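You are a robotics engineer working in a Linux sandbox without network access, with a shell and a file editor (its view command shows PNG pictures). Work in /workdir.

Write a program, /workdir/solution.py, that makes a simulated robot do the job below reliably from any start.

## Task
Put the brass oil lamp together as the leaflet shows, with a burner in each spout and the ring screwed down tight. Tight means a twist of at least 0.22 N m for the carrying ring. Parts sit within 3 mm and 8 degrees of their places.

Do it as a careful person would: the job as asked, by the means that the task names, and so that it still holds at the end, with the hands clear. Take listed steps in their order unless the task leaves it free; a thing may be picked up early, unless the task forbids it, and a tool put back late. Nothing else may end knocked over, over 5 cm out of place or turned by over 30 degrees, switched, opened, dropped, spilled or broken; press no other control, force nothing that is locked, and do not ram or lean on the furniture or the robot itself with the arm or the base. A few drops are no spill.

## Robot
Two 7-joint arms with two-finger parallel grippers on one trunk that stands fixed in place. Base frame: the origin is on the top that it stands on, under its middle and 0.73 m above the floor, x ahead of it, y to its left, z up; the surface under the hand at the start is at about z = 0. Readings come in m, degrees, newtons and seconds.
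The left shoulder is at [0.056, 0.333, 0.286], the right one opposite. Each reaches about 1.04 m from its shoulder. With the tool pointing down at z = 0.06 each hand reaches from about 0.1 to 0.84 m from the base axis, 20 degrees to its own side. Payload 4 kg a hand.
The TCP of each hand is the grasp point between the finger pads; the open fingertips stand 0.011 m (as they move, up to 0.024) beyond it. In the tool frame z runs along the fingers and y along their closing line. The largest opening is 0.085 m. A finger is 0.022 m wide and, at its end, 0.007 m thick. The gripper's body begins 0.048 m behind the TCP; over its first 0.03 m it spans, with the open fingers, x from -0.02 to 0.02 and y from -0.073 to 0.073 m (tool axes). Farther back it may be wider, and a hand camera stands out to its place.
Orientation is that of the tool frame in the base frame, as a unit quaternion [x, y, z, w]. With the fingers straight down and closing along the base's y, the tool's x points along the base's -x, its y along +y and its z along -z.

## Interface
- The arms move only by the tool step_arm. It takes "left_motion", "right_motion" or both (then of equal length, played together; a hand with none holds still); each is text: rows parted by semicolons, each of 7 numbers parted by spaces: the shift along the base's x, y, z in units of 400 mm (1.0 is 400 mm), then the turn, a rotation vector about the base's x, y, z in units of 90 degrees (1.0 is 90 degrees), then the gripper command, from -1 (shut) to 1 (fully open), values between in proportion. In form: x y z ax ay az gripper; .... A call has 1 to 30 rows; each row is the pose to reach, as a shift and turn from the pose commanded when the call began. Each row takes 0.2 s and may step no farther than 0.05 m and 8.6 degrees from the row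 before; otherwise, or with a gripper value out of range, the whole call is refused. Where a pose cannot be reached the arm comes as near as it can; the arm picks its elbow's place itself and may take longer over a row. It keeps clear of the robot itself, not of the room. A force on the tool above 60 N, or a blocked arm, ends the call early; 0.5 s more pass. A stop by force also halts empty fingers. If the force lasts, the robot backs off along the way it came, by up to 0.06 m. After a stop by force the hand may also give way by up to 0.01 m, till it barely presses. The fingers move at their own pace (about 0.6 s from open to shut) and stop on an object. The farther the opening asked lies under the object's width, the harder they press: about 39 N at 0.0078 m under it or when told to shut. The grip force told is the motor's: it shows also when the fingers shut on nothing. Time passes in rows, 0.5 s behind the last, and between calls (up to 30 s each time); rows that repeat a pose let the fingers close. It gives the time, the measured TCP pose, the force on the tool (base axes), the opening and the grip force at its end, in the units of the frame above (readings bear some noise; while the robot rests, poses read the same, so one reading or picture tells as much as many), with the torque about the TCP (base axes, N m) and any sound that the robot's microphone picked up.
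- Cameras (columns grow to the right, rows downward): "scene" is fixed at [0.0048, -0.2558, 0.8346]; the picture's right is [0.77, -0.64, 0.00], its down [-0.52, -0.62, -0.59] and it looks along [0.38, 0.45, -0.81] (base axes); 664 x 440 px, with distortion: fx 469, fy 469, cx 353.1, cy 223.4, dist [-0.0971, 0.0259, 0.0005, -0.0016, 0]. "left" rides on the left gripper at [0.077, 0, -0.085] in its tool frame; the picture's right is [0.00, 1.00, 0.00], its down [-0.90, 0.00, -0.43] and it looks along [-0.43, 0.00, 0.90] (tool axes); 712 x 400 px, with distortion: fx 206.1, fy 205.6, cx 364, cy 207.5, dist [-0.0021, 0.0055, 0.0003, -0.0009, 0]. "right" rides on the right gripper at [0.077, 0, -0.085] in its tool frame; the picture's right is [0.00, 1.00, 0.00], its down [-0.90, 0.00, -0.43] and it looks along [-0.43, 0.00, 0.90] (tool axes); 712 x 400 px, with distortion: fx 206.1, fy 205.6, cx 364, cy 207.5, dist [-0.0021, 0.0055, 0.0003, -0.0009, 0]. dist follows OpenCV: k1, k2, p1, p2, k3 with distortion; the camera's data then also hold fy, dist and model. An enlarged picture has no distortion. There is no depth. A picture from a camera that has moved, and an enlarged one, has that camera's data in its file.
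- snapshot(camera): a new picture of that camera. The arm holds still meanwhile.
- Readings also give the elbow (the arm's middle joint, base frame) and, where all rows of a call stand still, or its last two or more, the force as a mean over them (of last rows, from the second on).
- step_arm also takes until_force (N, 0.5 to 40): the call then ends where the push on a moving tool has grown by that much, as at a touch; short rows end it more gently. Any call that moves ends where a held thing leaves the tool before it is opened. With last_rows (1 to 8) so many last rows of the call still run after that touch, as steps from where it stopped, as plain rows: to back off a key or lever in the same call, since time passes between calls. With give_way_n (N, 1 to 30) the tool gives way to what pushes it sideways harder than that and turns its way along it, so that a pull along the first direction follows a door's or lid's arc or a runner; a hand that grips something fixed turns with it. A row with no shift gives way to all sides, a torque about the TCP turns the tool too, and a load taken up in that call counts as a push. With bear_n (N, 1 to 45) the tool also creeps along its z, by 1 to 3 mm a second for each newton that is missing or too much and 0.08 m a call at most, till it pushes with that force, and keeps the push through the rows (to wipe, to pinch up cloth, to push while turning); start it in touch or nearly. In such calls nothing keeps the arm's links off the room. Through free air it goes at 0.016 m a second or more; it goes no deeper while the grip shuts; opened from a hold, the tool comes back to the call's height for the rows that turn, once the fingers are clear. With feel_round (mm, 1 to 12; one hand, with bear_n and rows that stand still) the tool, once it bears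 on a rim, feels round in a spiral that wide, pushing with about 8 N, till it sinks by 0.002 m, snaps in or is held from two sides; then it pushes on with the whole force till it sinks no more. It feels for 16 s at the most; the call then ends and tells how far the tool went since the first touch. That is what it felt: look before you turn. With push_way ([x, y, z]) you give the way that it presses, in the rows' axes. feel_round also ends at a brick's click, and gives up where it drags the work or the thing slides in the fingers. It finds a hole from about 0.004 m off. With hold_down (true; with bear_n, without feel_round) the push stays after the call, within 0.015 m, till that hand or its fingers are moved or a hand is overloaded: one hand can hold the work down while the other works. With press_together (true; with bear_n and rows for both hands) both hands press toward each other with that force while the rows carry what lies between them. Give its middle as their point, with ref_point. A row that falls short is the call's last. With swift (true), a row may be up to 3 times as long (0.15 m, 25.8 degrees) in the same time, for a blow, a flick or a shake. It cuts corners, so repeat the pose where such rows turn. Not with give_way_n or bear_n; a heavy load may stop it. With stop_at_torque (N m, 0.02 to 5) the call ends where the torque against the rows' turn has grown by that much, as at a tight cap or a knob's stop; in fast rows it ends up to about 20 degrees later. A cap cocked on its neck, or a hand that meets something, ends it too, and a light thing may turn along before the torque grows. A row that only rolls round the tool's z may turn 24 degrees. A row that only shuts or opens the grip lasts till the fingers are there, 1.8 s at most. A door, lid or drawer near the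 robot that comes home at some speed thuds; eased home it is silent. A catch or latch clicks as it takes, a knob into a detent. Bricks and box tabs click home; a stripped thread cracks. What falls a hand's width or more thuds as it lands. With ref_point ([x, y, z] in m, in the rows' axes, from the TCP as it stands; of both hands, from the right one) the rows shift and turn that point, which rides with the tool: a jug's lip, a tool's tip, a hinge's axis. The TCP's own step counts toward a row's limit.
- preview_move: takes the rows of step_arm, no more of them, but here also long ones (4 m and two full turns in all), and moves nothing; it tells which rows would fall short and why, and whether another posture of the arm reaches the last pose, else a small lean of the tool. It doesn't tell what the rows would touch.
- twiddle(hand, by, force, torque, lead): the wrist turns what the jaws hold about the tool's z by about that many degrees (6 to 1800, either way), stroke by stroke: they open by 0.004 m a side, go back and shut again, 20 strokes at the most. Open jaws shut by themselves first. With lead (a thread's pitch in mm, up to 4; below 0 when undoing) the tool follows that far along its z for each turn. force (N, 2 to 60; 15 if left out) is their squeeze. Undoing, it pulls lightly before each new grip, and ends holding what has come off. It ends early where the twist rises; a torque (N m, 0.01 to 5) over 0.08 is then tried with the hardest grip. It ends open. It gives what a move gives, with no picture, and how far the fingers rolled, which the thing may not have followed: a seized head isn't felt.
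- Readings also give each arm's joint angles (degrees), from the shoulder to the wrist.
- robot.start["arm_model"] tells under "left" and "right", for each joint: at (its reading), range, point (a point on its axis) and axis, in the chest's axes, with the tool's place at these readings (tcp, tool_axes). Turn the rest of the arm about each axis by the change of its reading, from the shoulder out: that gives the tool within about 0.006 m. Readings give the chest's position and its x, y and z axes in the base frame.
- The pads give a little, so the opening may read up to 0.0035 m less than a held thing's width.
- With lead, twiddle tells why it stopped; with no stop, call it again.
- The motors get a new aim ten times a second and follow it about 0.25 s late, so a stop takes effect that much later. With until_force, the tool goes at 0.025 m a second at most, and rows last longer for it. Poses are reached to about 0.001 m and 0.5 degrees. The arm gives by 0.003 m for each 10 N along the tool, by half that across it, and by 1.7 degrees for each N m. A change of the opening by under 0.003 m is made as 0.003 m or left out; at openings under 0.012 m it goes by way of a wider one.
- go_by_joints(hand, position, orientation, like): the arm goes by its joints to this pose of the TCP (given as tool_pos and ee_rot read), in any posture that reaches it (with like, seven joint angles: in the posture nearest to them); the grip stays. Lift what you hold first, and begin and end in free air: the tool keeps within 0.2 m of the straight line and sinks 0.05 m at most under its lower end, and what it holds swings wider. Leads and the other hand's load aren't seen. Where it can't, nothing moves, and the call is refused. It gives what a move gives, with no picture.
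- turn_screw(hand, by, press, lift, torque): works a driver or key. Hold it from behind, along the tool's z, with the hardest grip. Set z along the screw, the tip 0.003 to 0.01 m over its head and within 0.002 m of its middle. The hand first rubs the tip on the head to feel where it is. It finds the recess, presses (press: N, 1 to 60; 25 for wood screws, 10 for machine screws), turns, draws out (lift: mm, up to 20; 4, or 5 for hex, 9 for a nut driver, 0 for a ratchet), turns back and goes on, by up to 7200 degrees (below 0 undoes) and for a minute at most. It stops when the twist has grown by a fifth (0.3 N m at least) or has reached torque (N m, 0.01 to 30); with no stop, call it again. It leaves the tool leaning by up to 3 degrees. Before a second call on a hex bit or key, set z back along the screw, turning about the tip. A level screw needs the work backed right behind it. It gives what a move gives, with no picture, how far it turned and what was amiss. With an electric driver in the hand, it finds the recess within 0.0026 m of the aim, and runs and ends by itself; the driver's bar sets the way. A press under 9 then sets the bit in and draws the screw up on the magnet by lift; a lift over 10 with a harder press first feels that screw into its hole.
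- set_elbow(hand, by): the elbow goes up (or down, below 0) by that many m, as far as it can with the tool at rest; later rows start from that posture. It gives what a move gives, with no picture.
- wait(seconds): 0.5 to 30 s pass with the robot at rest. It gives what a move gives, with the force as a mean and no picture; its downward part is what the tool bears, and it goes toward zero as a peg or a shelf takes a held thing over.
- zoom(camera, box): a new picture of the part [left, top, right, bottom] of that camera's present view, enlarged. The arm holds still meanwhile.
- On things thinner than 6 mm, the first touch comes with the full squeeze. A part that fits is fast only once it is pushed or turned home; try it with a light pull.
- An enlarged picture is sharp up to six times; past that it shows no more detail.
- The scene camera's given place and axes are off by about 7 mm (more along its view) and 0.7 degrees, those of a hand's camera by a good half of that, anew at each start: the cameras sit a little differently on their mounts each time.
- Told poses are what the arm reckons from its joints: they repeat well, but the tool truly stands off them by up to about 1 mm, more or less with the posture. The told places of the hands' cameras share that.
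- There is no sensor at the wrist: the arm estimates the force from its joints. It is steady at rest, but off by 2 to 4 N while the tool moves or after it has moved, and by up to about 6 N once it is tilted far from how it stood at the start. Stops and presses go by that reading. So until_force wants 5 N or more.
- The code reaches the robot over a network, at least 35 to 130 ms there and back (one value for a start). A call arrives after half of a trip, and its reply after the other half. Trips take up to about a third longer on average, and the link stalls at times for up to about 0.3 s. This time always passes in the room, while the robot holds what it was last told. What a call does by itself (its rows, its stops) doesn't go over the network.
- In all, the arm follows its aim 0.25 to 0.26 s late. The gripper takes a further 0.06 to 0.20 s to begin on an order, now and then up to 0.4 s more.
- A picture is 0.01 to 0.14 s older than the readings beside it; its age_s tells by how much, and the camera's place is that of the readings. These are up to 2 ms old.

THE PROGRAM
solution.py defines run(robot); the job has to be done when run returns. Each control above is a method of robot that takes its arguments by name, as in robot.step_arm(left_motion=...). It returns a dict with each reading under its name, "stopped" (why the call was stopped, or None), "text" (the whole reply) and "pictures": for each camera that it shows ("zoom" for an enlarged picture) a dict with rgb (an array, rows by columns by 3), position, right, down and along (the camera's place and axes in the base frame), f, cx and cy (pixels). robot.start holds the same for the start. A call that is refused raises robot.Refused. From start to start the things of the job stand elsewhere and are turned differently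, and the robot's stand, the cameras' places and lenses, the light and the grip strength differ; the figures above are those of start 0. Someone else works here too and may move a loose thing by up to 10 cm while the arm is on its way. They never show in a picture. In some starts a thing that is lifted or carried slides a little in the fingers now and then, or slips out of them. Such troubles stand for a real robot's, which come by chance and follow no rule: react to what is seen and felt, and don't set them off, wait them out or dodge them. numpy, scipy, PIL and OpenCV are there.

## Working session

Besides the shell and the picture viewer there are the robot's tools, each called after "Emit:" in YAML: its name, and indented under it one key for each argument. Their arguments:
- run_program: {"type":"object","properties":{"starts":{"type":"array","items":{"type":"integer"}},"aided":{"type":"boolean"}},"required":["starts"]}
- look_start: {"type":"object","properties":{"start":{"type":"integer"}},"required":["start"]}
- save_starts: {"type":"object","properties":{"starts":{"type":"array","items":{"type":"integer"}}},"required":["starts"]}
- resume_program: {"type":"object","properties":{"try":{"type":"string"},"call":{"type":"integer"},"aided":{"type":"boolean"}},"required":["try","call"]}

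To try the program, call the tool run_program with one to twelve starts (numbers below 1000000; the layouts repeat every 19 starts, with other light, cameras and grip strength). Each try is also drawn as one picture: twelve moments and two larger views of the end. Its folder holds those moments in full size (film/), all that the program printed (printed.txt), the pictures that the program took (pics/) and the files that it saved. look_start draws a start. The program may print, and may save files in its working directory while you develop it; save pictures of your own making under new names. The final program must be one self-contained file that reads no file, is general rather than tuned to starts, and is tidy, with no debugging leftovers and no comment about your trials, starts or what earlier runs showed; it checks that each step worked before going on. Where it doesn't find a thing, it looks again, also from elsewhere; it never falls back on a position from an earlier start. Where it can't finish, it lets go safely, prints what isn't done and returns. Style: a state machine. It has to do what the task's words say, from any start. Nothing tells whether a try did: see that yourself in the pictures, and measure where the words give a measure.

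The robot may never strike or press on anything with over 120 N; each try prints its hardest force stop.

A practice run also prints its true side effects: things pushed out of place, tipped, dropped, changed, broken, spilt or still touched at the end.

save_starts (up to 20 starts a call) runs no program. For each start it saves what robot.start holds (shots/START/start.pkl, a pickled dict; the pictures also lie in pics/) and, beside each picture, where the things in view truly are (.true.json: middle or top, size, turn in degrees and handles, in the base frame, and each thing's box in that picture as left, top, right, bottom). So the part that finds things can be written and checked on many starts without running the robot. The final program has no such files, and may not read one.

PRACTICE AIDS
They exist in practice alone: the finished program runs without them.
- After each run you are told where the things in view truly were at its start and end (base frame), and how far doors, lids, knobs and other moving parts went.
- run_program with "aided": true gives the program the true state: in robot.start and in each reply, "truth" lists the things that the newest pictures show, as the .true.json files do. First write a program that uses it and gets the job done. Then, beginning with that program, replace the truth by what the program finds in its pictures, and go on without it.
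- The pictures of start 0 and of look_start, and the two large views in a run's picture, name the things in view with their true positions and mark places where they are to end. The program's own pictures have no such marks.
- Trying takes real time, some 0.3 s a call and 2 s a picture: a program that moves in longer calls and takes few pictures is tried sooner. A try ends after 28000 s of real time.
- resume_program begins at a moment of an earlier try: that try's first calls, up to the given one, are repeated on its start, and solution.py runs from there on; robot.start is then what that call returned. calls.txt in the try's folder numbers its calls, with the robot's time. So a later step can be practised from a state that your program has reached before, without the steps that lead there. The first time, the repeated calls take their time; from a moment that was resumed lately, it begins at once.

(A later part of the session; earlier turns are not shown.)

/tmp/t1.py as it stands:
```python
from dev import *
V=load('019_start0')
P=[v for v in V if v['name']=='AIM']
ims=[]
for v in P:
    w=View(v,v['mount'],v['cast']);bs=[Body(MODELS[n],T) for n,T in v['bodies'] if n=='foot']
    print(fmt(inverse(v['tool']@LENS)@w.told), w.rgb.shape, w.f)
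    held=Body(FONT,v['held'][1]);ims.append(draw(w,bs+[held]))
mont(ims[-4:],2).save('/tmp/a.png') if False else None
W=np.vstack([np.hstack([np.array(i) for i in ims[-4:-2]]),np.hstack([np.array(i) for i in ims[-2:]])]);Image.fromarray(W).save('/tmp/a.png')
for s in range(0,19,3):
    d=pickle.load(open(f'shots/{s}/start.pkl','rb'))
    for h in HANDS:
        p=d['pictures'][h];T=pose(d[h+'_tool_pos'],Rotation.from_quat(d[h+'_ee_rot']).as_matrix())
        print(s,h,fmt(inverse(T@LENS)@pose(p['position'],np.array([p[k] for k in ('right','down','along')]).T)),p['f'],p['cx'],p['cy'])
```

```bash
cd /workdir && cat src/m7_job.py
```

```text
# ---------------------------------------------------------------- the job

TOUCH = 7.0
HOVER = 0.025
MOST_TROUBLES = 8
EASY, HARD = 12, 28
RING_OPENING = 0.056
MOST_TURNS = 8
TWIST = 0.34


class State(Enum):
    CLEAR, SURVEY, CHOOSE, PLAN, PICK, AIM, INSERT, RELEASE, TAKE_RING, SCREW, TIGHTEN, CHECK, RECOVER, SET_DOWN, GIVE_UP, DONE = range(16)


class Job:
    """The state machine.  Each state is the method of its name, which gives the next state or raises Trouble."""

    def __init__(self, robot):
        self.cell = Cell(robot)
        self.arm = self.part = self.move = None
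        self.views = []
        self.onto_lamp = self.lamp_touched = self.tight = False
        self.troubles, self.tries, self.detours = [], 0, 0
        self.ring_axis, self.ring_turned, self.idle_twists = None, 0.0, []

    def run(self, state=State.CLEAR):
        while state is not State.DONE:
            TAG[0] = state.name; log("==", state.name); checkpoint(self, state)
            try:
                state = getattr(self, state.name.lower())()
            except (Trouble, self.cell.robot.Refused) as trouble:
                log("TROUBLE", trouble)
                self.troubles.append(f"{state.name.lower()}: {trouble}")
                state = State.RECOVER if len(self.troubles) < MOST_TROUBLES else State.GIVE_UP
                if STOP: return

    @property
    def holding(self):
        return self.arm is not None and self.arm.held is not None

    @property
    def screwing(self):
        return self.onto_lamp and self.part.model is RING

    # ---- finding the next part and a way to move it

    def clear(self):
        self.cell.park_both()
        return State.SURVEY

    def survey(self):
        self.cell.survey(self.lamp_touched)
        return State.AIM if self.holding else State.CHOOSE

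    def choose(self):
        """Takes the leaflet's next step; of the burners, the one that lies most awkwardly."""
        if not self.cell.unmounted():
            return State.CHECK if self.tight else State.TAKE_RING
        model = self.cell.unmounted()[0]
        parts = [body for body in self.cell.loose if body.model is model]
        if not parts:
            raise Trouble(f"no {model.name} is to be seen")
        self.part = max(parts, key=lambda body: tilt_of(body.pose) + 60 * len(self.troubles) * self.cell.rng.random())
        self.views = self.cell.inspect(self.part)
        return State.PLAN

    def plan_move(self, part, holds, seats, limit):
        cell = self.cell
        hand_costs = {hand: 0 if arm is cell.active else 1.5 for hand, arm in cell.arms.items()}
        return plan_move(part, holds, seats, cell.obstacles(self.part), hand_costs, limit, cell.rng)

    def ways(self):
        """Holds and seats to try in turn: the lamp; a free spot, upright; lying handily for the next grip; lying anyhow."""
        cell, part = self.cell, self.part
        holds, tilt = HOLDS[part.model], tilt_of(part.pose)
        yield [SCREW_HOLD] if part.model is RING else holds, cell.seats(part.model)
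        upright = cell.table_seats(part, 0)
        yield holds, upright
        lying = cell.table_seats(part, tilt if tilt < 135 else 90)
        for onward in upright[:2] if part.model is RING else cell.seats(part.model):
            backward = self.plan_move(Body(part.model, onward.pose), holds, lying, EASY)
            if backward:
                yield holds, [Seat(backward.seat.pose, folds=1)]
                break
        yield holds, lying

    def plan(self):
        """Takes the first way that is easy, or else the least hard.  Detours count for more the more there have been."""
        self.move, limit = None, HARD
        for k, (holds, seats) in enumerate(self.ways()):
            detour = 5 * (k + 2 * self.detours) if self.move else 0
            move = self.plan_move(self.part, holds, seats, limit - detour) if limit > detour else None
            if move:
                self.move, self.onto_lamp, limit = move, k == 0, move.cost
            if limit < EASY:
                break
        if self.move is None:
            raise Trouble(f"no way to grip the {self.part.model.name}")
        log("plan", self.part.model.name, self.onto_lamp, self.move.hand, "%.1f" % self.move.cost, self.move.seat.pose[:3, 3] * 1e3, round(tilt_of(self.move.seat.pose)))
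        return State.PICK

    # ---- moving it

    def pick(self):
        cell, part, hold = self.cell, self.part, self.move.hold
        arm = self.arm = cell.use(self.move.hand)
        arm.set_opening(hold.width * MM + 2 * PLAY)

        def behind(distance):
            return part.pose @ self.move.grip @ pose((0, 0, -distance))

        planned = Body(part.model, part.pose)
        arm.travel(behind(STAND_OFF), strain_along(arm.hand, np.array([behind(STAND_OFF), behind(0)])))
        for nearer in (0.03, 0.012):
            self.views.append(arm.look(part.middle, part.model.radius + 0.008))
            cell.follow_part(part, self.views)
            if misfit(part, planned) > 3 * MM:
                return State.PLAN
            arm.move(behind(nearer))
        if arm.follow([*line(arm.tool, behind(0), 2.5 * MM), behind(0)], until_force=TOUCH):
            if apart(arm.tool, behind(0))[0] > 2.5 * MM:
                raise Trouble(f"the fingers met something on their way to the {part.model.name}")
            arm.move(shifted(arm.tool, UP * 1.5 * MM))
        log("   at grip", fmt(inverse(behind(0)) @ arm.tool), arm.reading("contact_force"))
        arm.set_opening(0)
        log("   shut", arm.width, arm.reading("gripper_force"), arm.reading("contact_force"), fmt(inverse(behind(0)) @ arm.tool))
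        if not -5 * MM < arm.width - hold.width * MM < 4 * MM:
            raise Trouble(f"the fingers did not get round the {part.model.name}")
        cell.loose.remove(part)
        arm.held, arm.held_width, self.tries = Body(part.model, inverse(self.move.grip)), arm.width, 0
        start = arm.tool
        arm.follow([shifted(start, UP * rise * MM) for rise in (2, 5, 10, 18, 30, 45, 55, 60, 60, 60)])
        return State.AIM if self.see_load() else State.SET_DOWN

    def see_load(self):
        """Measures how the part sits between the fingers; tells whether it could be made out."""
        arm, load = self.arm, self.arm.load
        view = arm.look(load.middle, load.model.radius + 0.008, 0.01 * MM)
        view.blockers.pop()
        pinch = pose(carry(load.pose, self.move.pinch), arm.tool[:3, :3])
        seen, agrees = fit_load(view, load, pinch, self.cell.rng)
        log("   in hand", load.model.name, "%.2f" % agrees, fmt(inverse(pinch) @ seen.pose @ inverse(load.pose) @ pinch), arm.width)
        if agrees > LOST:
            arm.held.pose = inverse(arm.tool) @ seen.pose
        return agrees > LOST

    def tool_above_seat(self, height):
        return shifted(self.move.seat.pose @ inverse(self.arm.held.pose), UP * height)

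    def height(self):
        """How high the held part is above its seat."""
        return self.arm.load.pose[2, 3] - self.move.seat.pose[2, 3]

    def sighting_poses(self, hover, feature):
        """Poses beside the hover pose from which the camera sees the feature past the load, in the order to visit."""
        arm, spot = self.arm, feature.mean(0)
        offsets = np.array([(x, y, z) for x in np.linspace(-0.1, 0.1, 9) for y in np.linspace(-0.1, 0.1, 9) for z in (0, 0.03)])
        stands = np.array([shifted(hover, offset) for offset in offsets])
        ways = unit((stands @ LENS)[:, :3, 3] - spot)
        costs = (10 * np.array([1 - arm.share_seen(stand, feature) for stand in stands]) + 20 * np.linalg.norm(offsets, axis=1)
                 + np.minimum(strain_along(arm.hand, stands[:, None]).min(1), 30) - 2 * np.linalg.norm(ways[:, :2], axis=1))
        balls, obstacles, chosen = arm.balls(), arm.obstacles(), [hover]
        least = min(clearance(hover[None], balls, obstacles)[0] - 2 * MM, 0.012)
        for _ in range(2):
            costs += 6 * ramp(ways @ unit((chosen[0] @ LENS)[:3, 3] - spot), 0.75, 1)
            chosen.insert(0, next(stand for stand in stands[np.argsort(costs)] if all(
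                clearance(line(other, stand, 0.01), balls, obstacles).min() > least for other in chosen)))
        return chosen

    def open_seats(self):
        """Where the held part may go: its places on the lamp, or the planned spot if that is still free."""
        cell, model, spot = self.cell, self.part.model, self.move.seat
        if self.onto_lamp:
            return cell.seats(model) if model is cell.unmounted()[0] else []
        return [spot] if min(body.distance(carry(spot.pose, model.sparse)).min() for body in cell.things()) > 0.01 else []

    def aim(self):
        """Carries the part above its seat, and measures the lamp and the part from there."""
        cell, arm = self.cell, self.cell.use(self.arm.hand)
        self.tries += 1
        seat, wanted, cost = best_seat(arm, self.open_seats(), cell.obstacles(), -130 if self.screwing else None)
        log("   seat cost %.1f" % cost, seat and seat.pose[:3, 3] * 1e3)
        if cost > HARD or self.tries > 3:
            return State.SET_DOWN
        self.move.seat = seat
        hover = self.tool_above_seat(seat.entry + HOVER)
        arm.travel(hover, wanted)
        if self.onto_lamp:
            target, views = cell.mounted[0] if self.part.model is BURNER else cell.foot, []
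            mouth = seat.pose[:3, 3] + UP * seat.entry
            feature = carry(target.pose, target.model.sparse)
            feature = feature[np.linalg.norm(feature - mouth, axis=1) < 0.018]
            for stand in self.sighting_poses(hover, mouth + (feature - mouth) * 1.5 + UP * 2 * MM):
                arm.move(stand)
                views.append(arm.look(mouth - UP * 0.02, 0.06))
            seat.pose = cell.follow_lamp(target, views, mouth) @ seat.pose
        if not self.see_load():
            return State.SET_DOWN
        length, angle = apart(hover, self.tool_above_seat(seat.entry + HOVER))
        return State.INSERT if length < 8 * MM and angle < 6 else State.AIM

    def lower(self, height, step):
        """Goes straight down until the part is that high above its seat or touches."""
        if self.height() > height + MM:
            self.arm.slide(shifted(self.arm.tool, UP * (height - self.height())), step, until_force=TOUCH)
            log("   lower", "%.1f -> %.1f" % (height * 1e3, self.height() * 1e3), (self.arm.load.pose - self.move.seat.pose)[:2, 3] * 1e3, self.arm.reading("contact_force"), self.arm.reading("ft_torque"))

    def feel_way(self):
        self.arm.follow([self.arm.tool] * 2, bear_n=8, feel_round=4, push_way=[0, 0, -1])
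        log("   felt", self.height() * 1e3, (self.arm.load.pose - self.move.seat.pose)[:2, 3] * 1e3, [l for l in self.cell.readings["text"].split("\n") if "went" in l or "feel" in l])

    def insert(self):
        """Lowers the part to its seat; where it catches on the rod, it feels its way."""
        arm, model, entry = self.arm, self.part.model, self.move.seat.entry
        self.lamp_touched |= self.onto_lamp
        arm.home_in(self.tool_above_seat(entry + 4 * MM))
        if self.screwing:
            return self.start_thread()
        on_rod = self.onto_lamp and model is not BURNER
        for height, step in ((entry - 0.022, 2 * MM), (4 * MM, 4 * MM))[:2 * on_rod]:
            for _ in range(3):
                self.lower(height, step)
                if self.height() < height + 2.5 * MM:
                    break
                self.feel_way()
        self.lower(-5 * MM, 1.5 * MM)
        if self.height() > 3 * MM:
            raise Trouble(f"the {model.name} stuck above its seat")
        return State.RELEASE

    def let_go(self):
        arm = self.arm
        self.part.pose, arm.held = arm.load.pose, None
        arm.set_opening(arm.width + 2 * RELEASE)
        arm.back_out(0.06)

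    def release(self):
        cell, arm, part = self.cell, self.arm, self.part
        self.let_go()
        part.pose = self.move.seat.pose
        self.detours = 0 if self.onto_lamp else self.detours + 1
        if not self.onto_lamp:
            cell.loose.append(part)
            return State.CHOOSE
        cell.mounted.append(part)
        view = arm.look(part.middle, max(part.model.radius + 0.008, 0.05))
        if part.model is BURNER:
            cell.follow_lamp(cell.mounted[0], [view], cell.mounted[0].middle, SWIVEL)
        seen, agrees = fit_pose([view], part, 3 * MM, SEAT_SLACK, cell.things(part))
        log("   seated", part.model.name, "%.2f" % agrees, (seen.pose - part.pose)[:3, 3] * 1e3, "%.1f deg" % apart(seen.pose, part.pose)[1])
        if agrees < 0.5 or apart(seen.pose, part.pose)[0] > 2.5 * MM:
            raise Trouble(f"the {part.model.name} does not sit right")
        part.pose = part.pose @ turn("z", yaw_of(inverse(part.pose) @ seen.pose) * bool(part.model.folds))
        return State.CHOOSE

    # ---- the ring

    def start_thread(self):
        """Sets the ring on the rod's thread.  From then on it counts as part of the lamp."""
        for _ in range(3):
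            self.lower(-2 * MM, 1 * MM)
            if self.height() < 8 * MM:
                self.part.pose, self.arm.held = self.arm.load.pose, None
                self.cell.mounted.append(self.part)
                return self.begin_screwing()
            self.feel_way()
        raise Trouble("the ring did not find the thread")

    def take_ring(self):
        """Grips the ring again where it sits on the rod."""
        (ring,) = self.cell.on_lamp(RING)
        arm = self.arm = self.cell.use_for(ring)
        arm.set_opening(RING_OPENING)
        grips = ring.pose @ SCREW_HOLD.grips(np.zeros(2), np.arange(2), np.full(2, 12 * MM), np.zeros(2))
        grip = grips[strain_along(arm.hand, grips[:, None]).min(1).argmin()]
        arm.travel(shifted(grip, UP * 0.05))
        view = arm.look(ring.middle, 0.05)
        grip = self.cell.follow_lamp(ring, [view], ring.middle, SEAT_SLACK) @ grip
        if arm.slide(grip, 3 * MM, until_force=TOUCH):
            raise Trouble("the fingers did not get round the ring")
        self.grip_ring()
        return self.begin_screwing()

    def begin_screwing(self):
        self.ring_axis, self.ring_turned, self.idle_twists = self.arm.tool[:2, 3], 0.0, []
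        return State.SCREW

    def grip_ring(self):
        self.arm.set_opening(0)
        if abs(self.arm.width - SCREW_HOLD.width * MM) > 3 * MM:
            raise Trouble("the fingers did not get round the ring")

    def regrip_ring(self):
        """Takes the ring anew, half a turn farther back."""
        arm, start = self.arm, self.arm.tool
        arm.set_opening(RING_OPENING)
        arm.follow([arm.tool @ turn("z", -angle) for angle in np.linspace(20, 180, 9)])
        arm.move(pose((*self.ring_axis, start[2, 3])) @ pointing(yaw_of(start)))
        self.grip_ring()

    def turn_ring(self, by, step, **guards):
        """Turns the ring clockwise while pressing on it, which keeps the foot from turning along."""
        arm, start, (ring,) = self.arm, self.arm.tool, self.cell.on_lamp(RING)
        angles = np.linspace(0, by, int(by / step) + 2)[1:]
        stopped = arm.follow([*pose(start[:3, 3]) @ turns("z", -angles) @ pose(axes=start[:3, :3])], **guards)
        turned = (yaw_of(start) - yaw_of(arm.tool) + 30) % 360 - 30
        self.ring_turned += turned
        ring.pose = shifted(ring.pose, UP * (arm.tool - start)[2, 3]) @ turn("z", -turned)
        log("   turned %.0f  total %.0f z %.1f wrist %.0f" % (turned, self.ring_turned, arm.tool[2, 3] * 1e3, arm.wrist), arm.reading("contact_force"), arm.reading("ft_torque"), arm.width)
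        return stopped

    def screw(self):
        """One stroke."""
        arm = self.arm
        if self.ring_turned > MOST_TURNS * 360:
            raise Trouble("the ring does not draw down")
        if arm.wrist > 30:
            self.regrip_ring()
        if self.turn_ring(np.clip(130 - arm.wrist, 30, 200), 7, bear_n=12, stop_at_torque=0.3):
            return State.TIGHTEN
        self.idle_twists.append(arm.reading("ft_torque")[2])
        return State.SCREW

    def tighten(self):
        """Goes on in small steps and reads the twist at rest after each."""
        arm, twists = self.arm, [0.0]
        if arm.wrist > 100:
            self.regrip_ring()
        idle = np.clip(np.median(self.idle_twists or [0]), -0.1, 0.15)
        arm.follow([arm.tool] * 8, bear_n=20)
        while len(twists) < 10 or (max(twists[-2:]) > 0.12 and len(twists) < 25):
            if self.turn_ring(3, 2):
                raise Trouble("the ring cannot be turned any farther")
            twists.append(arm.reading("ft_torque")[2] - idle)
            if min(twists[-2:]) > TWIST:
                arm.set_opening(RING_OPENING)
                arm.back_out(0.07)
                self.tight = True
                return State.CHECK
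        return State.SCREW

    def check(self):
        cell = self.cell
        cell.read_lamp(cell.active)
        if self.faults():
            raise Trouble("; ".join(self.faults()))
        cell.park_both()
        return State.DONE

    def faults(self):
        """What is not done, as far as is known."""
        cell = self.cell
        faults = [f"a {model.name} is not on the lamp" for model in cell.unmounted()]
        faults += ["the shade holder is not in line with the spouts" for shade in cell.on_lamp(SHADE) if not cell.in_line(shade, 7)]
        faults += ["the ring is not screwed down tight" for ring in cell.on_lamp(RING)
                   if not self.tight or cell.height_over_seat(ring) > 2.5 * MM]
        return faults

    # ---- when something went wrong

    def draw_back(self):
        """Takes the hand at work away from the table."""
        arm = self.cell.active
        if arm.held is None and arm.tool[2, 3] < 0.3:
            if arm.opening == 0:
                arm.set_opening(arm.width + 2 * RELEASE)
            arm.back_out(0.05)
        arm.rise()

    def put_down(self):
        """Lays the held part on the table again."""
        arm = self.cell.use(self.arm.hand)
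        seats = [seat for tilt in (tilt_of(self.part.pose), 0) for seat in self.cell.table_seats(self.part, tilt)]
        self.move.seat, wanted, _ = best_seat(arm, seats, self.cell.obstacles())
        arm.travel(self.tool_above_seat(0.04), wanted)
        self.lower(-0.03, 2 * MM)
        self.let_go()

    def recover(self):
        if self.cell.active is None:
            return State.CLEAR
        self.draw_back()
        return State.SURVEY

    def set_down(self):
        self.put_down()
        raise Trouble(f"the {self.part.model.name} had to be put down")

    def give_up(self):
        steps = [self.draw_back] * bool(self.cell.active) + [self.put_down] * self.holding + [self.cell.park_both]
        for step in steps:
            with suppress(Trouble, self.cell.robot.Refused):
                step()
        print("Not done: " + "; ".join(self.faults() or ["the last check"]) + f". Last trouble, in {self.troubles[-1]}.")
        return State.DONE
```

```bash
cd /workdir && cat lg tr.py t1.py ed.py; ls runs | tail -20; W=170 ./lg 030_start2 'grip \|refit\|found\|  travel\|lower\|on lamp' | head -90
```

```text
#!/bin/sh
# lg RUN [grep-v pattern]
d=$(ls -d runs/$1* | tail -1); grep -v -E "${2:-travel|== PLAN|at grip|stopped: touch|  grip }" $d/log.txt | sed 's/np.float64//g; s/  */ /g' | cut -c1-${W:-170}
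import pickle,sys
V=pickle.load(open(f'runs/{sys.argv[1]}/views.pkl','rb'));key=sys.argv[2];t0,t1=map(float,sys.argv[3:5]);last=None
for k,v in enumerate(V):
    if not t0<=v['time']<=t1: continue
    s=' '.join('%s/%d'%(','.join('%d'%(c*1e3) for c in t['centre']),t['tilt']) for t in v['truth'] or [] if key in t['name'] and 'board' not in t['name'])
    if s!=last: print(k,v['time'],v['name'],v['hand'][0],'held' if v['held'] else '',s)
    last=s
from dev import *
import lib
j=mark('029_start4',176,'AIM')
cell,arm=j.cell,j.arm
print(arm.tool, arm.reading('joint angles'))
seats=cell.seats(j.part.model)
seat,wanted,cost=best_seat(arm,seats,cell.obstacles())
j.move.seat=seat
hover=j.tool_above_seat(seat.entry+HOVER)
target=cell.mounted[0];mouth=seat.pose[:3,3]+UP*seat.entry
feature=carry(target.pose,target.model.sparse);feature=feature[np.linalg.norm(feature-mouth,axis=1)<0.018]
st=j.sighting_poses(hover,mouth+(feature-mouth)*1.5+UP*2*MM)
for s in st: print(s[:3,3]*1e3, s[:3,2], s[:3,0])
print(wanted)
goal=st[0];hand=arm.hand;joints=arm.reading('joint angles');start=arm.tool;balls=arm.balls();bodies=arm.obstacles();shunned=cell.round_the_lamp()
ends = clearance(np.array([start, goal]), balls, bodies, 6 * MM) - 1.5 * MM
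print(ends)
top = max(start[2, 3], goal[2, 3])
for level in (None, *(top + np.arange(0, 0.37, 0.04))):
    first, last = (end if level is None else lifted(hand, end, level) for end in (start, goal))
    rise, fall = line(start, first, 8 * MM), line(last, goal, 8 * MM)
    (leaving, arriving), _ = postures(hand, np.array([first, last]))
    leave = np.abs(leaving - joints)[:, 3:].sum(1) / 40 + np.minimum(strain_along(hand, rise[-1:]), 30)
    arrive = np.maximum(wanted, strain_along(hand, np.array([last, goal])))
    arrive = arrive + np.abs(arriving - leaving[leave.argmin()]).max(1) / 100
    across = sweep(hand, leaving[leave.argmin()], arriving[arrive.argmin()])
    print(level, 'shun',clearance(np.array([first, last]), balls, shunned), 'legs',[clearance(l,balls,bodies).min() for l in (rise,fall)], leave.min(),arrive.min(), clearance(across[::3], balls, bodies).min(), clearance(across[::3], balls, shunned).min(), leaving[leave.argmin()], arriving[arrive.argmin()])
def sub(path, old, new, count=1):
    p='src/'+path if not path.startswith('src') else path
    import glob
    p=glob.glob(p+'*')[0]
    s=open(p).read()
    assert s.count(old)>=1, (p, old)
    assert count!=1 or s.count(old)==1, (p, 'many', old)
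    open(p,'w').write(s.replace(old,new))
def between(path, first, last, new):
    """replaces from first up to (not including) last"""
    import glob
    p=glob.glob('src/'+path+'*')[0]; s=open(p).read()
    a=s.index(first); b=len(s) if last is None else s.index(last,a+1)
    open(p,'w').write(s[:a]+new+s[b:])
021_start0
022_start0
023_start0
024_start0
025_start0
026_start0
027_start0
028_start0
029_start15
029_start3
029_start4
029_start9
030_start1
030_start10
030_start11
030_start2
030_start3
030_start6
030_start7
030_start8
 0.0 0 0 == CLEAR
 7.2 4 3 travel right 18 0 [-26.8 8.6 28.9 84.6 -4.3 87.9 10.8] None
 15.1 9 5 travel left 30 0 [-30.8 8.5 24. 84.4 -3.6 87.8 9.9] None
 15.1 9 5 == SURVEY
 18.5 11 7 travel left 7 0 [-3.6 -5.9 -3.3 91.3 0.1 94.6 0. ] None
 21.5 16 12 travel left 6 0 [ 18.9 12.8 -19.5 72.1 4.1 96. -37.5] None
 24.8 21 17 travel left 5 0 [ 38.2 24.3 -28.2 70.6 11.3 87.6 -34.6] None
 28.0 23 19 travel left 9 0 [ 15.4 20.4 -15.7 85.5 -16.3 87.3 -58.4] None
 35.2 29 23 travel left 23 2 [ 42.1 21.3 -54.1 93. 37. 91.1 48.6] None
 39.1 33 27 travel left 6 2 [ 65.9 51.4 -28.6 33.4 46.9 106.4 74.4] None
 41.9 35 29 travel left 7 0 [ 30.5 1.4 -40.6 108.8 27.4 64.1 98.1] None
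 45.7 38 31 travel left 12 0 [ 31.6 36.4 -23.4 54.4 13.8 91.1 39.4] None
 45.7 40 32 calibrate left [2.36 3.4 6.25] mm [ 0.27 -0.12 -0.38] deg [348.28 -67.99 0.91] 0.9363295880149812
 45.7 40 32 bias [0.21 0.4 0.24]
 51.7 43 33 travel left 19 0 [-34.6 8.1 19.2 84.6 -2.8 87.5 8.7] None
 55.3 45 35 travel right 7 0 [ 1.3 -6. 1.4 91.4 0.2 94.5 0. ] None
 58.3 49 40 travel right 6 0 [ 22.5 12.3 -14.9 72.4 3.2 95.8 -36.8] None
 61.4 53 45 travel right 5 0 [ 43.3 22.4 -19.6 76.5 7.5 82.4 -62.6] None
 63.8 55 47 travel right 5 0 [ 28.9 -5.8 -9.8 108.5 -1.3 76.8 -68.2] None
 66.3 57 49 travel right 6 0 [ 16.3 29.3 -2.1 70.7 -23.2 86. -75.4] None
 73.7 63 53 travel right 24 2 [ 44.7 15.1 -40.6 96.5 23.3 93.5 31. ] None
 75.3 65 55 travel right 1 0 [ 44.7 15.1 -40.6 96.5 23.3 93.5 31. ] None
 79.0 69 59 travel right 6 1 [ 45.3 41.3 -31.9 54.8 40. 104.6 51.4] None
 79.0 72 60 calibrate right [-0.12 -1.74 -5.84] mm [ 0.48 -0.25 -0.14] deg [349.58 -67.96 0.96] 0.9873577749683944
 79.0 72 60 bias [0.19 0.92 2.17]
 79.0 84 60 found font [288.95 137.45 37.95] 0
 79.0 88 60 found shade holder [ 435.2 -335.87 38.64] 0
 79.0 92 60 found dome [428.49 191.81 36.27] 0
 79.0 96 60 found ring [ 313.1 -233.82 26.25] 98
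 79.0 115 60 found burner [ 285.11 -152.1 11.33] 51
 79.0 122 60 found burner [ 310.34 -393.82 18.5 ] 1
 79.0 133 60 found burner [ 358.2 -153.6 6.47] 158
 79.0 140 60 found burner [ 191.3 -251.19 18.95] 2
 79.0 140 60 == CHOOSE
 107.8 154 61 travel right 22 0 [-40.5 8.1 11.9 84.7 -1.5 87. 7.3] None
 113.5 159 64 travel left 14 5 [ 30.6 30.5 -25. 93.7 14.5 84. -0.6] None
 117.7 163 68 travel left 8 2 [ 6.9 22.5 -9.1 107.6 -3.5 74.3 -14.2] None
 117.7 164 69 inspect font [(0.97)] [288.18 137.55 39.3 ] 0.1
 117.7 164 69 == PLAN
 117.7 167 69 grip font 52 cost 0.5 left gap [3.86 5.36] [-27. 1. 10. -1. 194. 118.] cover 0.96
 117.7 167 69 plan font True left 0.5 [349.58 -67.96 100.96] 0
 117.7 167 69 == PICK
 128.5 173 73 travel left 20 4 [-14.2 39.7 -43. 113. 4.7 52.6 121.7] None
 128.5 174 74 refit font 0.94 0.95 [ 0.42 -0.07 0.05] 0.1 deg
 130.9 177 76 refit font 0.91 0.94 [ 0.11 -0.05 0.08] 0.0 deg
 134.8 180 78 at grip [-0.23 -0.56 0.48] mm [-0.18 -0.02 -0.18] deg [-0.5 0.9 1.1]
 136.8 182 79 shut 0.0499 25.9 [-0.1 1.1 1.4] [ 0.01 -0.24 0.38] mm [-0.28 -0.15 -0.09] deg
 139.3 186 81 in hand font 0.92 [-0.46 -0.22 -0.56] mm [ 0.26 0.16 -0.02] deg 0.0499
 139.3 186 81 == AIM
 139.3 186 81 seat cost 0.3 [349.58 -67.96 100.96]
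 142.5 190 82 travel left 8 0 [ 9. 28.9 -43.1 88.4 -7.3 61.8 76.3] None
 151.6 204 88 refit foot 0.94 0.94 [-0.92 0.01 0.02] 1.5 deg
 151.6 204 88 lamp [-0.77 -0.1 0.02] 0.0 deg
 151.6 205 89 in hand font 0.92 [ 0.3 -0.06 -0.16] mm [0.13 0.16 0.05] deg 0.0499
 151.6 205 89 == INSERT
 157.6 212 91 stopped: touch [351.51 -63.9 238.74] [-0.4 1. -1.7] 0.0499
 157.6 212 91 lower 100.0 -> 106.8 [ 0.04 -0.54] [-0.4 1. -1.7] [ 0.02 -0.28 0.09]
 170.2 227 92 felt 26.984240884152257 [0.12 0.25] []
 172.0 230 93 lower 4.0 -> 3.8 [-0.26 -0.34] [-0.3 -1.2 -1.5] [ 0.24 -0.29 -0.03]
 173.9 232 94 stopped: touch [351.01 -63.7 131.74] [ 0.5 0.2 -1.6] 0.0504
 173.9 232 94 lower -5.0 -> -0.2 [-0.46 -0.34] [ 0.5 0.2 -1.6] [ 0.09 -0.25 -0.01]
 173.9 232 94 == RELEASE
 177.7 236 97 seated font 0.87 [-0.42 0.07 -0.57] 0.5 deg
 177.7 236 97 == CHOOSE
 184.6 239 98 travel left 27 0 [-42.9 8.2 9. 84.3 -1. 87.5 6.9] None
 191.7 244 101 travel right 17 8 [ 4.4 31.2 -20. 114.7 17.4 37.1 54.3] None
 197.1 249 105 travel right 11 5 [ -4.8 26.8 -27.5 126.6 23.4 31.6 109.5] None
 197.1 251 106 inspect burner [(0.5), (0.98)] [ 358.24 -152.29 8.01] 90.4
 197.1 251 106 == PLAN
 197.1 255 106 grip burner 16 cost 119.5 left gap [-10.68 2.3 ] [-88. 0. 4. -3. 242. 280.] cover 0.90
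 197.1 257 106 grip burner 16 cost 133.8 left gap [-15.03 3.04] [-36. 0. 2. 3. 329. 221.] cover 0.49
 197.1 260 106 grip burner 16 cost 116.1 right gap [-11.17 1.43] [ 81. 1. 5. -3. 141. 250.] cover 0.96
 197.1 263 106 grip burner 16 cost 117.7 left gap [-11.27 2.95] [ 83. 1. 6. -4. 137. 287.] cover 0.88
 197.1 267 106 grip burner 16 cost 125.9 right gap [-13.79 6. ] [ 42. 1. 3. 1. 146. 218.] cover 0.64
 197.1 268 106 grip burner 16 cost 120.9 right gap [-13.03 4.22] [-42. 1. 5. -5. 325. 220.] cover 0.78
 197.1 270 106 grip burner 16 cost 122.1 right gap [-12.07 6. ] [ 40. 0. 3. -6. 149. 103.] cover 0.44
 197.1 272 106 grip burner 16 cost 122.8 right gap [-13.21 5.98] [ 48. 1. 4. 5. 50. 222.] cover 0.64
 197.1 277 106 grip burner 16 cost 5.4 left gap [3.7 2.62] [ 85. 1. 3. -5. 102. 344.] cover 0.78
 197.1 279 106 grip burner 16 cost 11.7 right gap [1.2 1.95] [-116. 1. 4. 7. 276. 171.] cover 0.48
 197.1 279 106 plan burner False right 11.7 [203. 0. 8.09] 90
 197.1 279 106 == PICK
 230.9 297 110 travel right 27 6 [-36.8 37.9 -55.7 136.2 30.2 12.8 53.4] None
 230.9 298 111 refit burner 0.93 0.96 [ 0.12 0.14 -0.09] 2.3 deg
 232.9 300 113 refit burner 1.00 0.98 [-0. 0.1 -0.28] 2.3 deg
 236.6 302 115 at grip [ 0.4 0.38 -0.37] mm [ 0.21 0.11 -0.39] deg [-0.4 -1.6 -1.5]
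 238.0 303 116 shut 0.0152 26.1 [ 0. -1.5 -1.3] [ 0.44 0.49 -0.45] mm [ 0.13 0.19 -0.4 ] deg
 240.6 307 118 in hand burner 0.94 [0.19 0.47 0.24] mm [-0.05 -0.05 0.12] deg 0.0152
 240.6 307 118 == AIM
 240.6 307 118 seat cost 1.7 [203. 0. 8.09]
 240.6 307 118 TROUBLE no free route for the right arm
```

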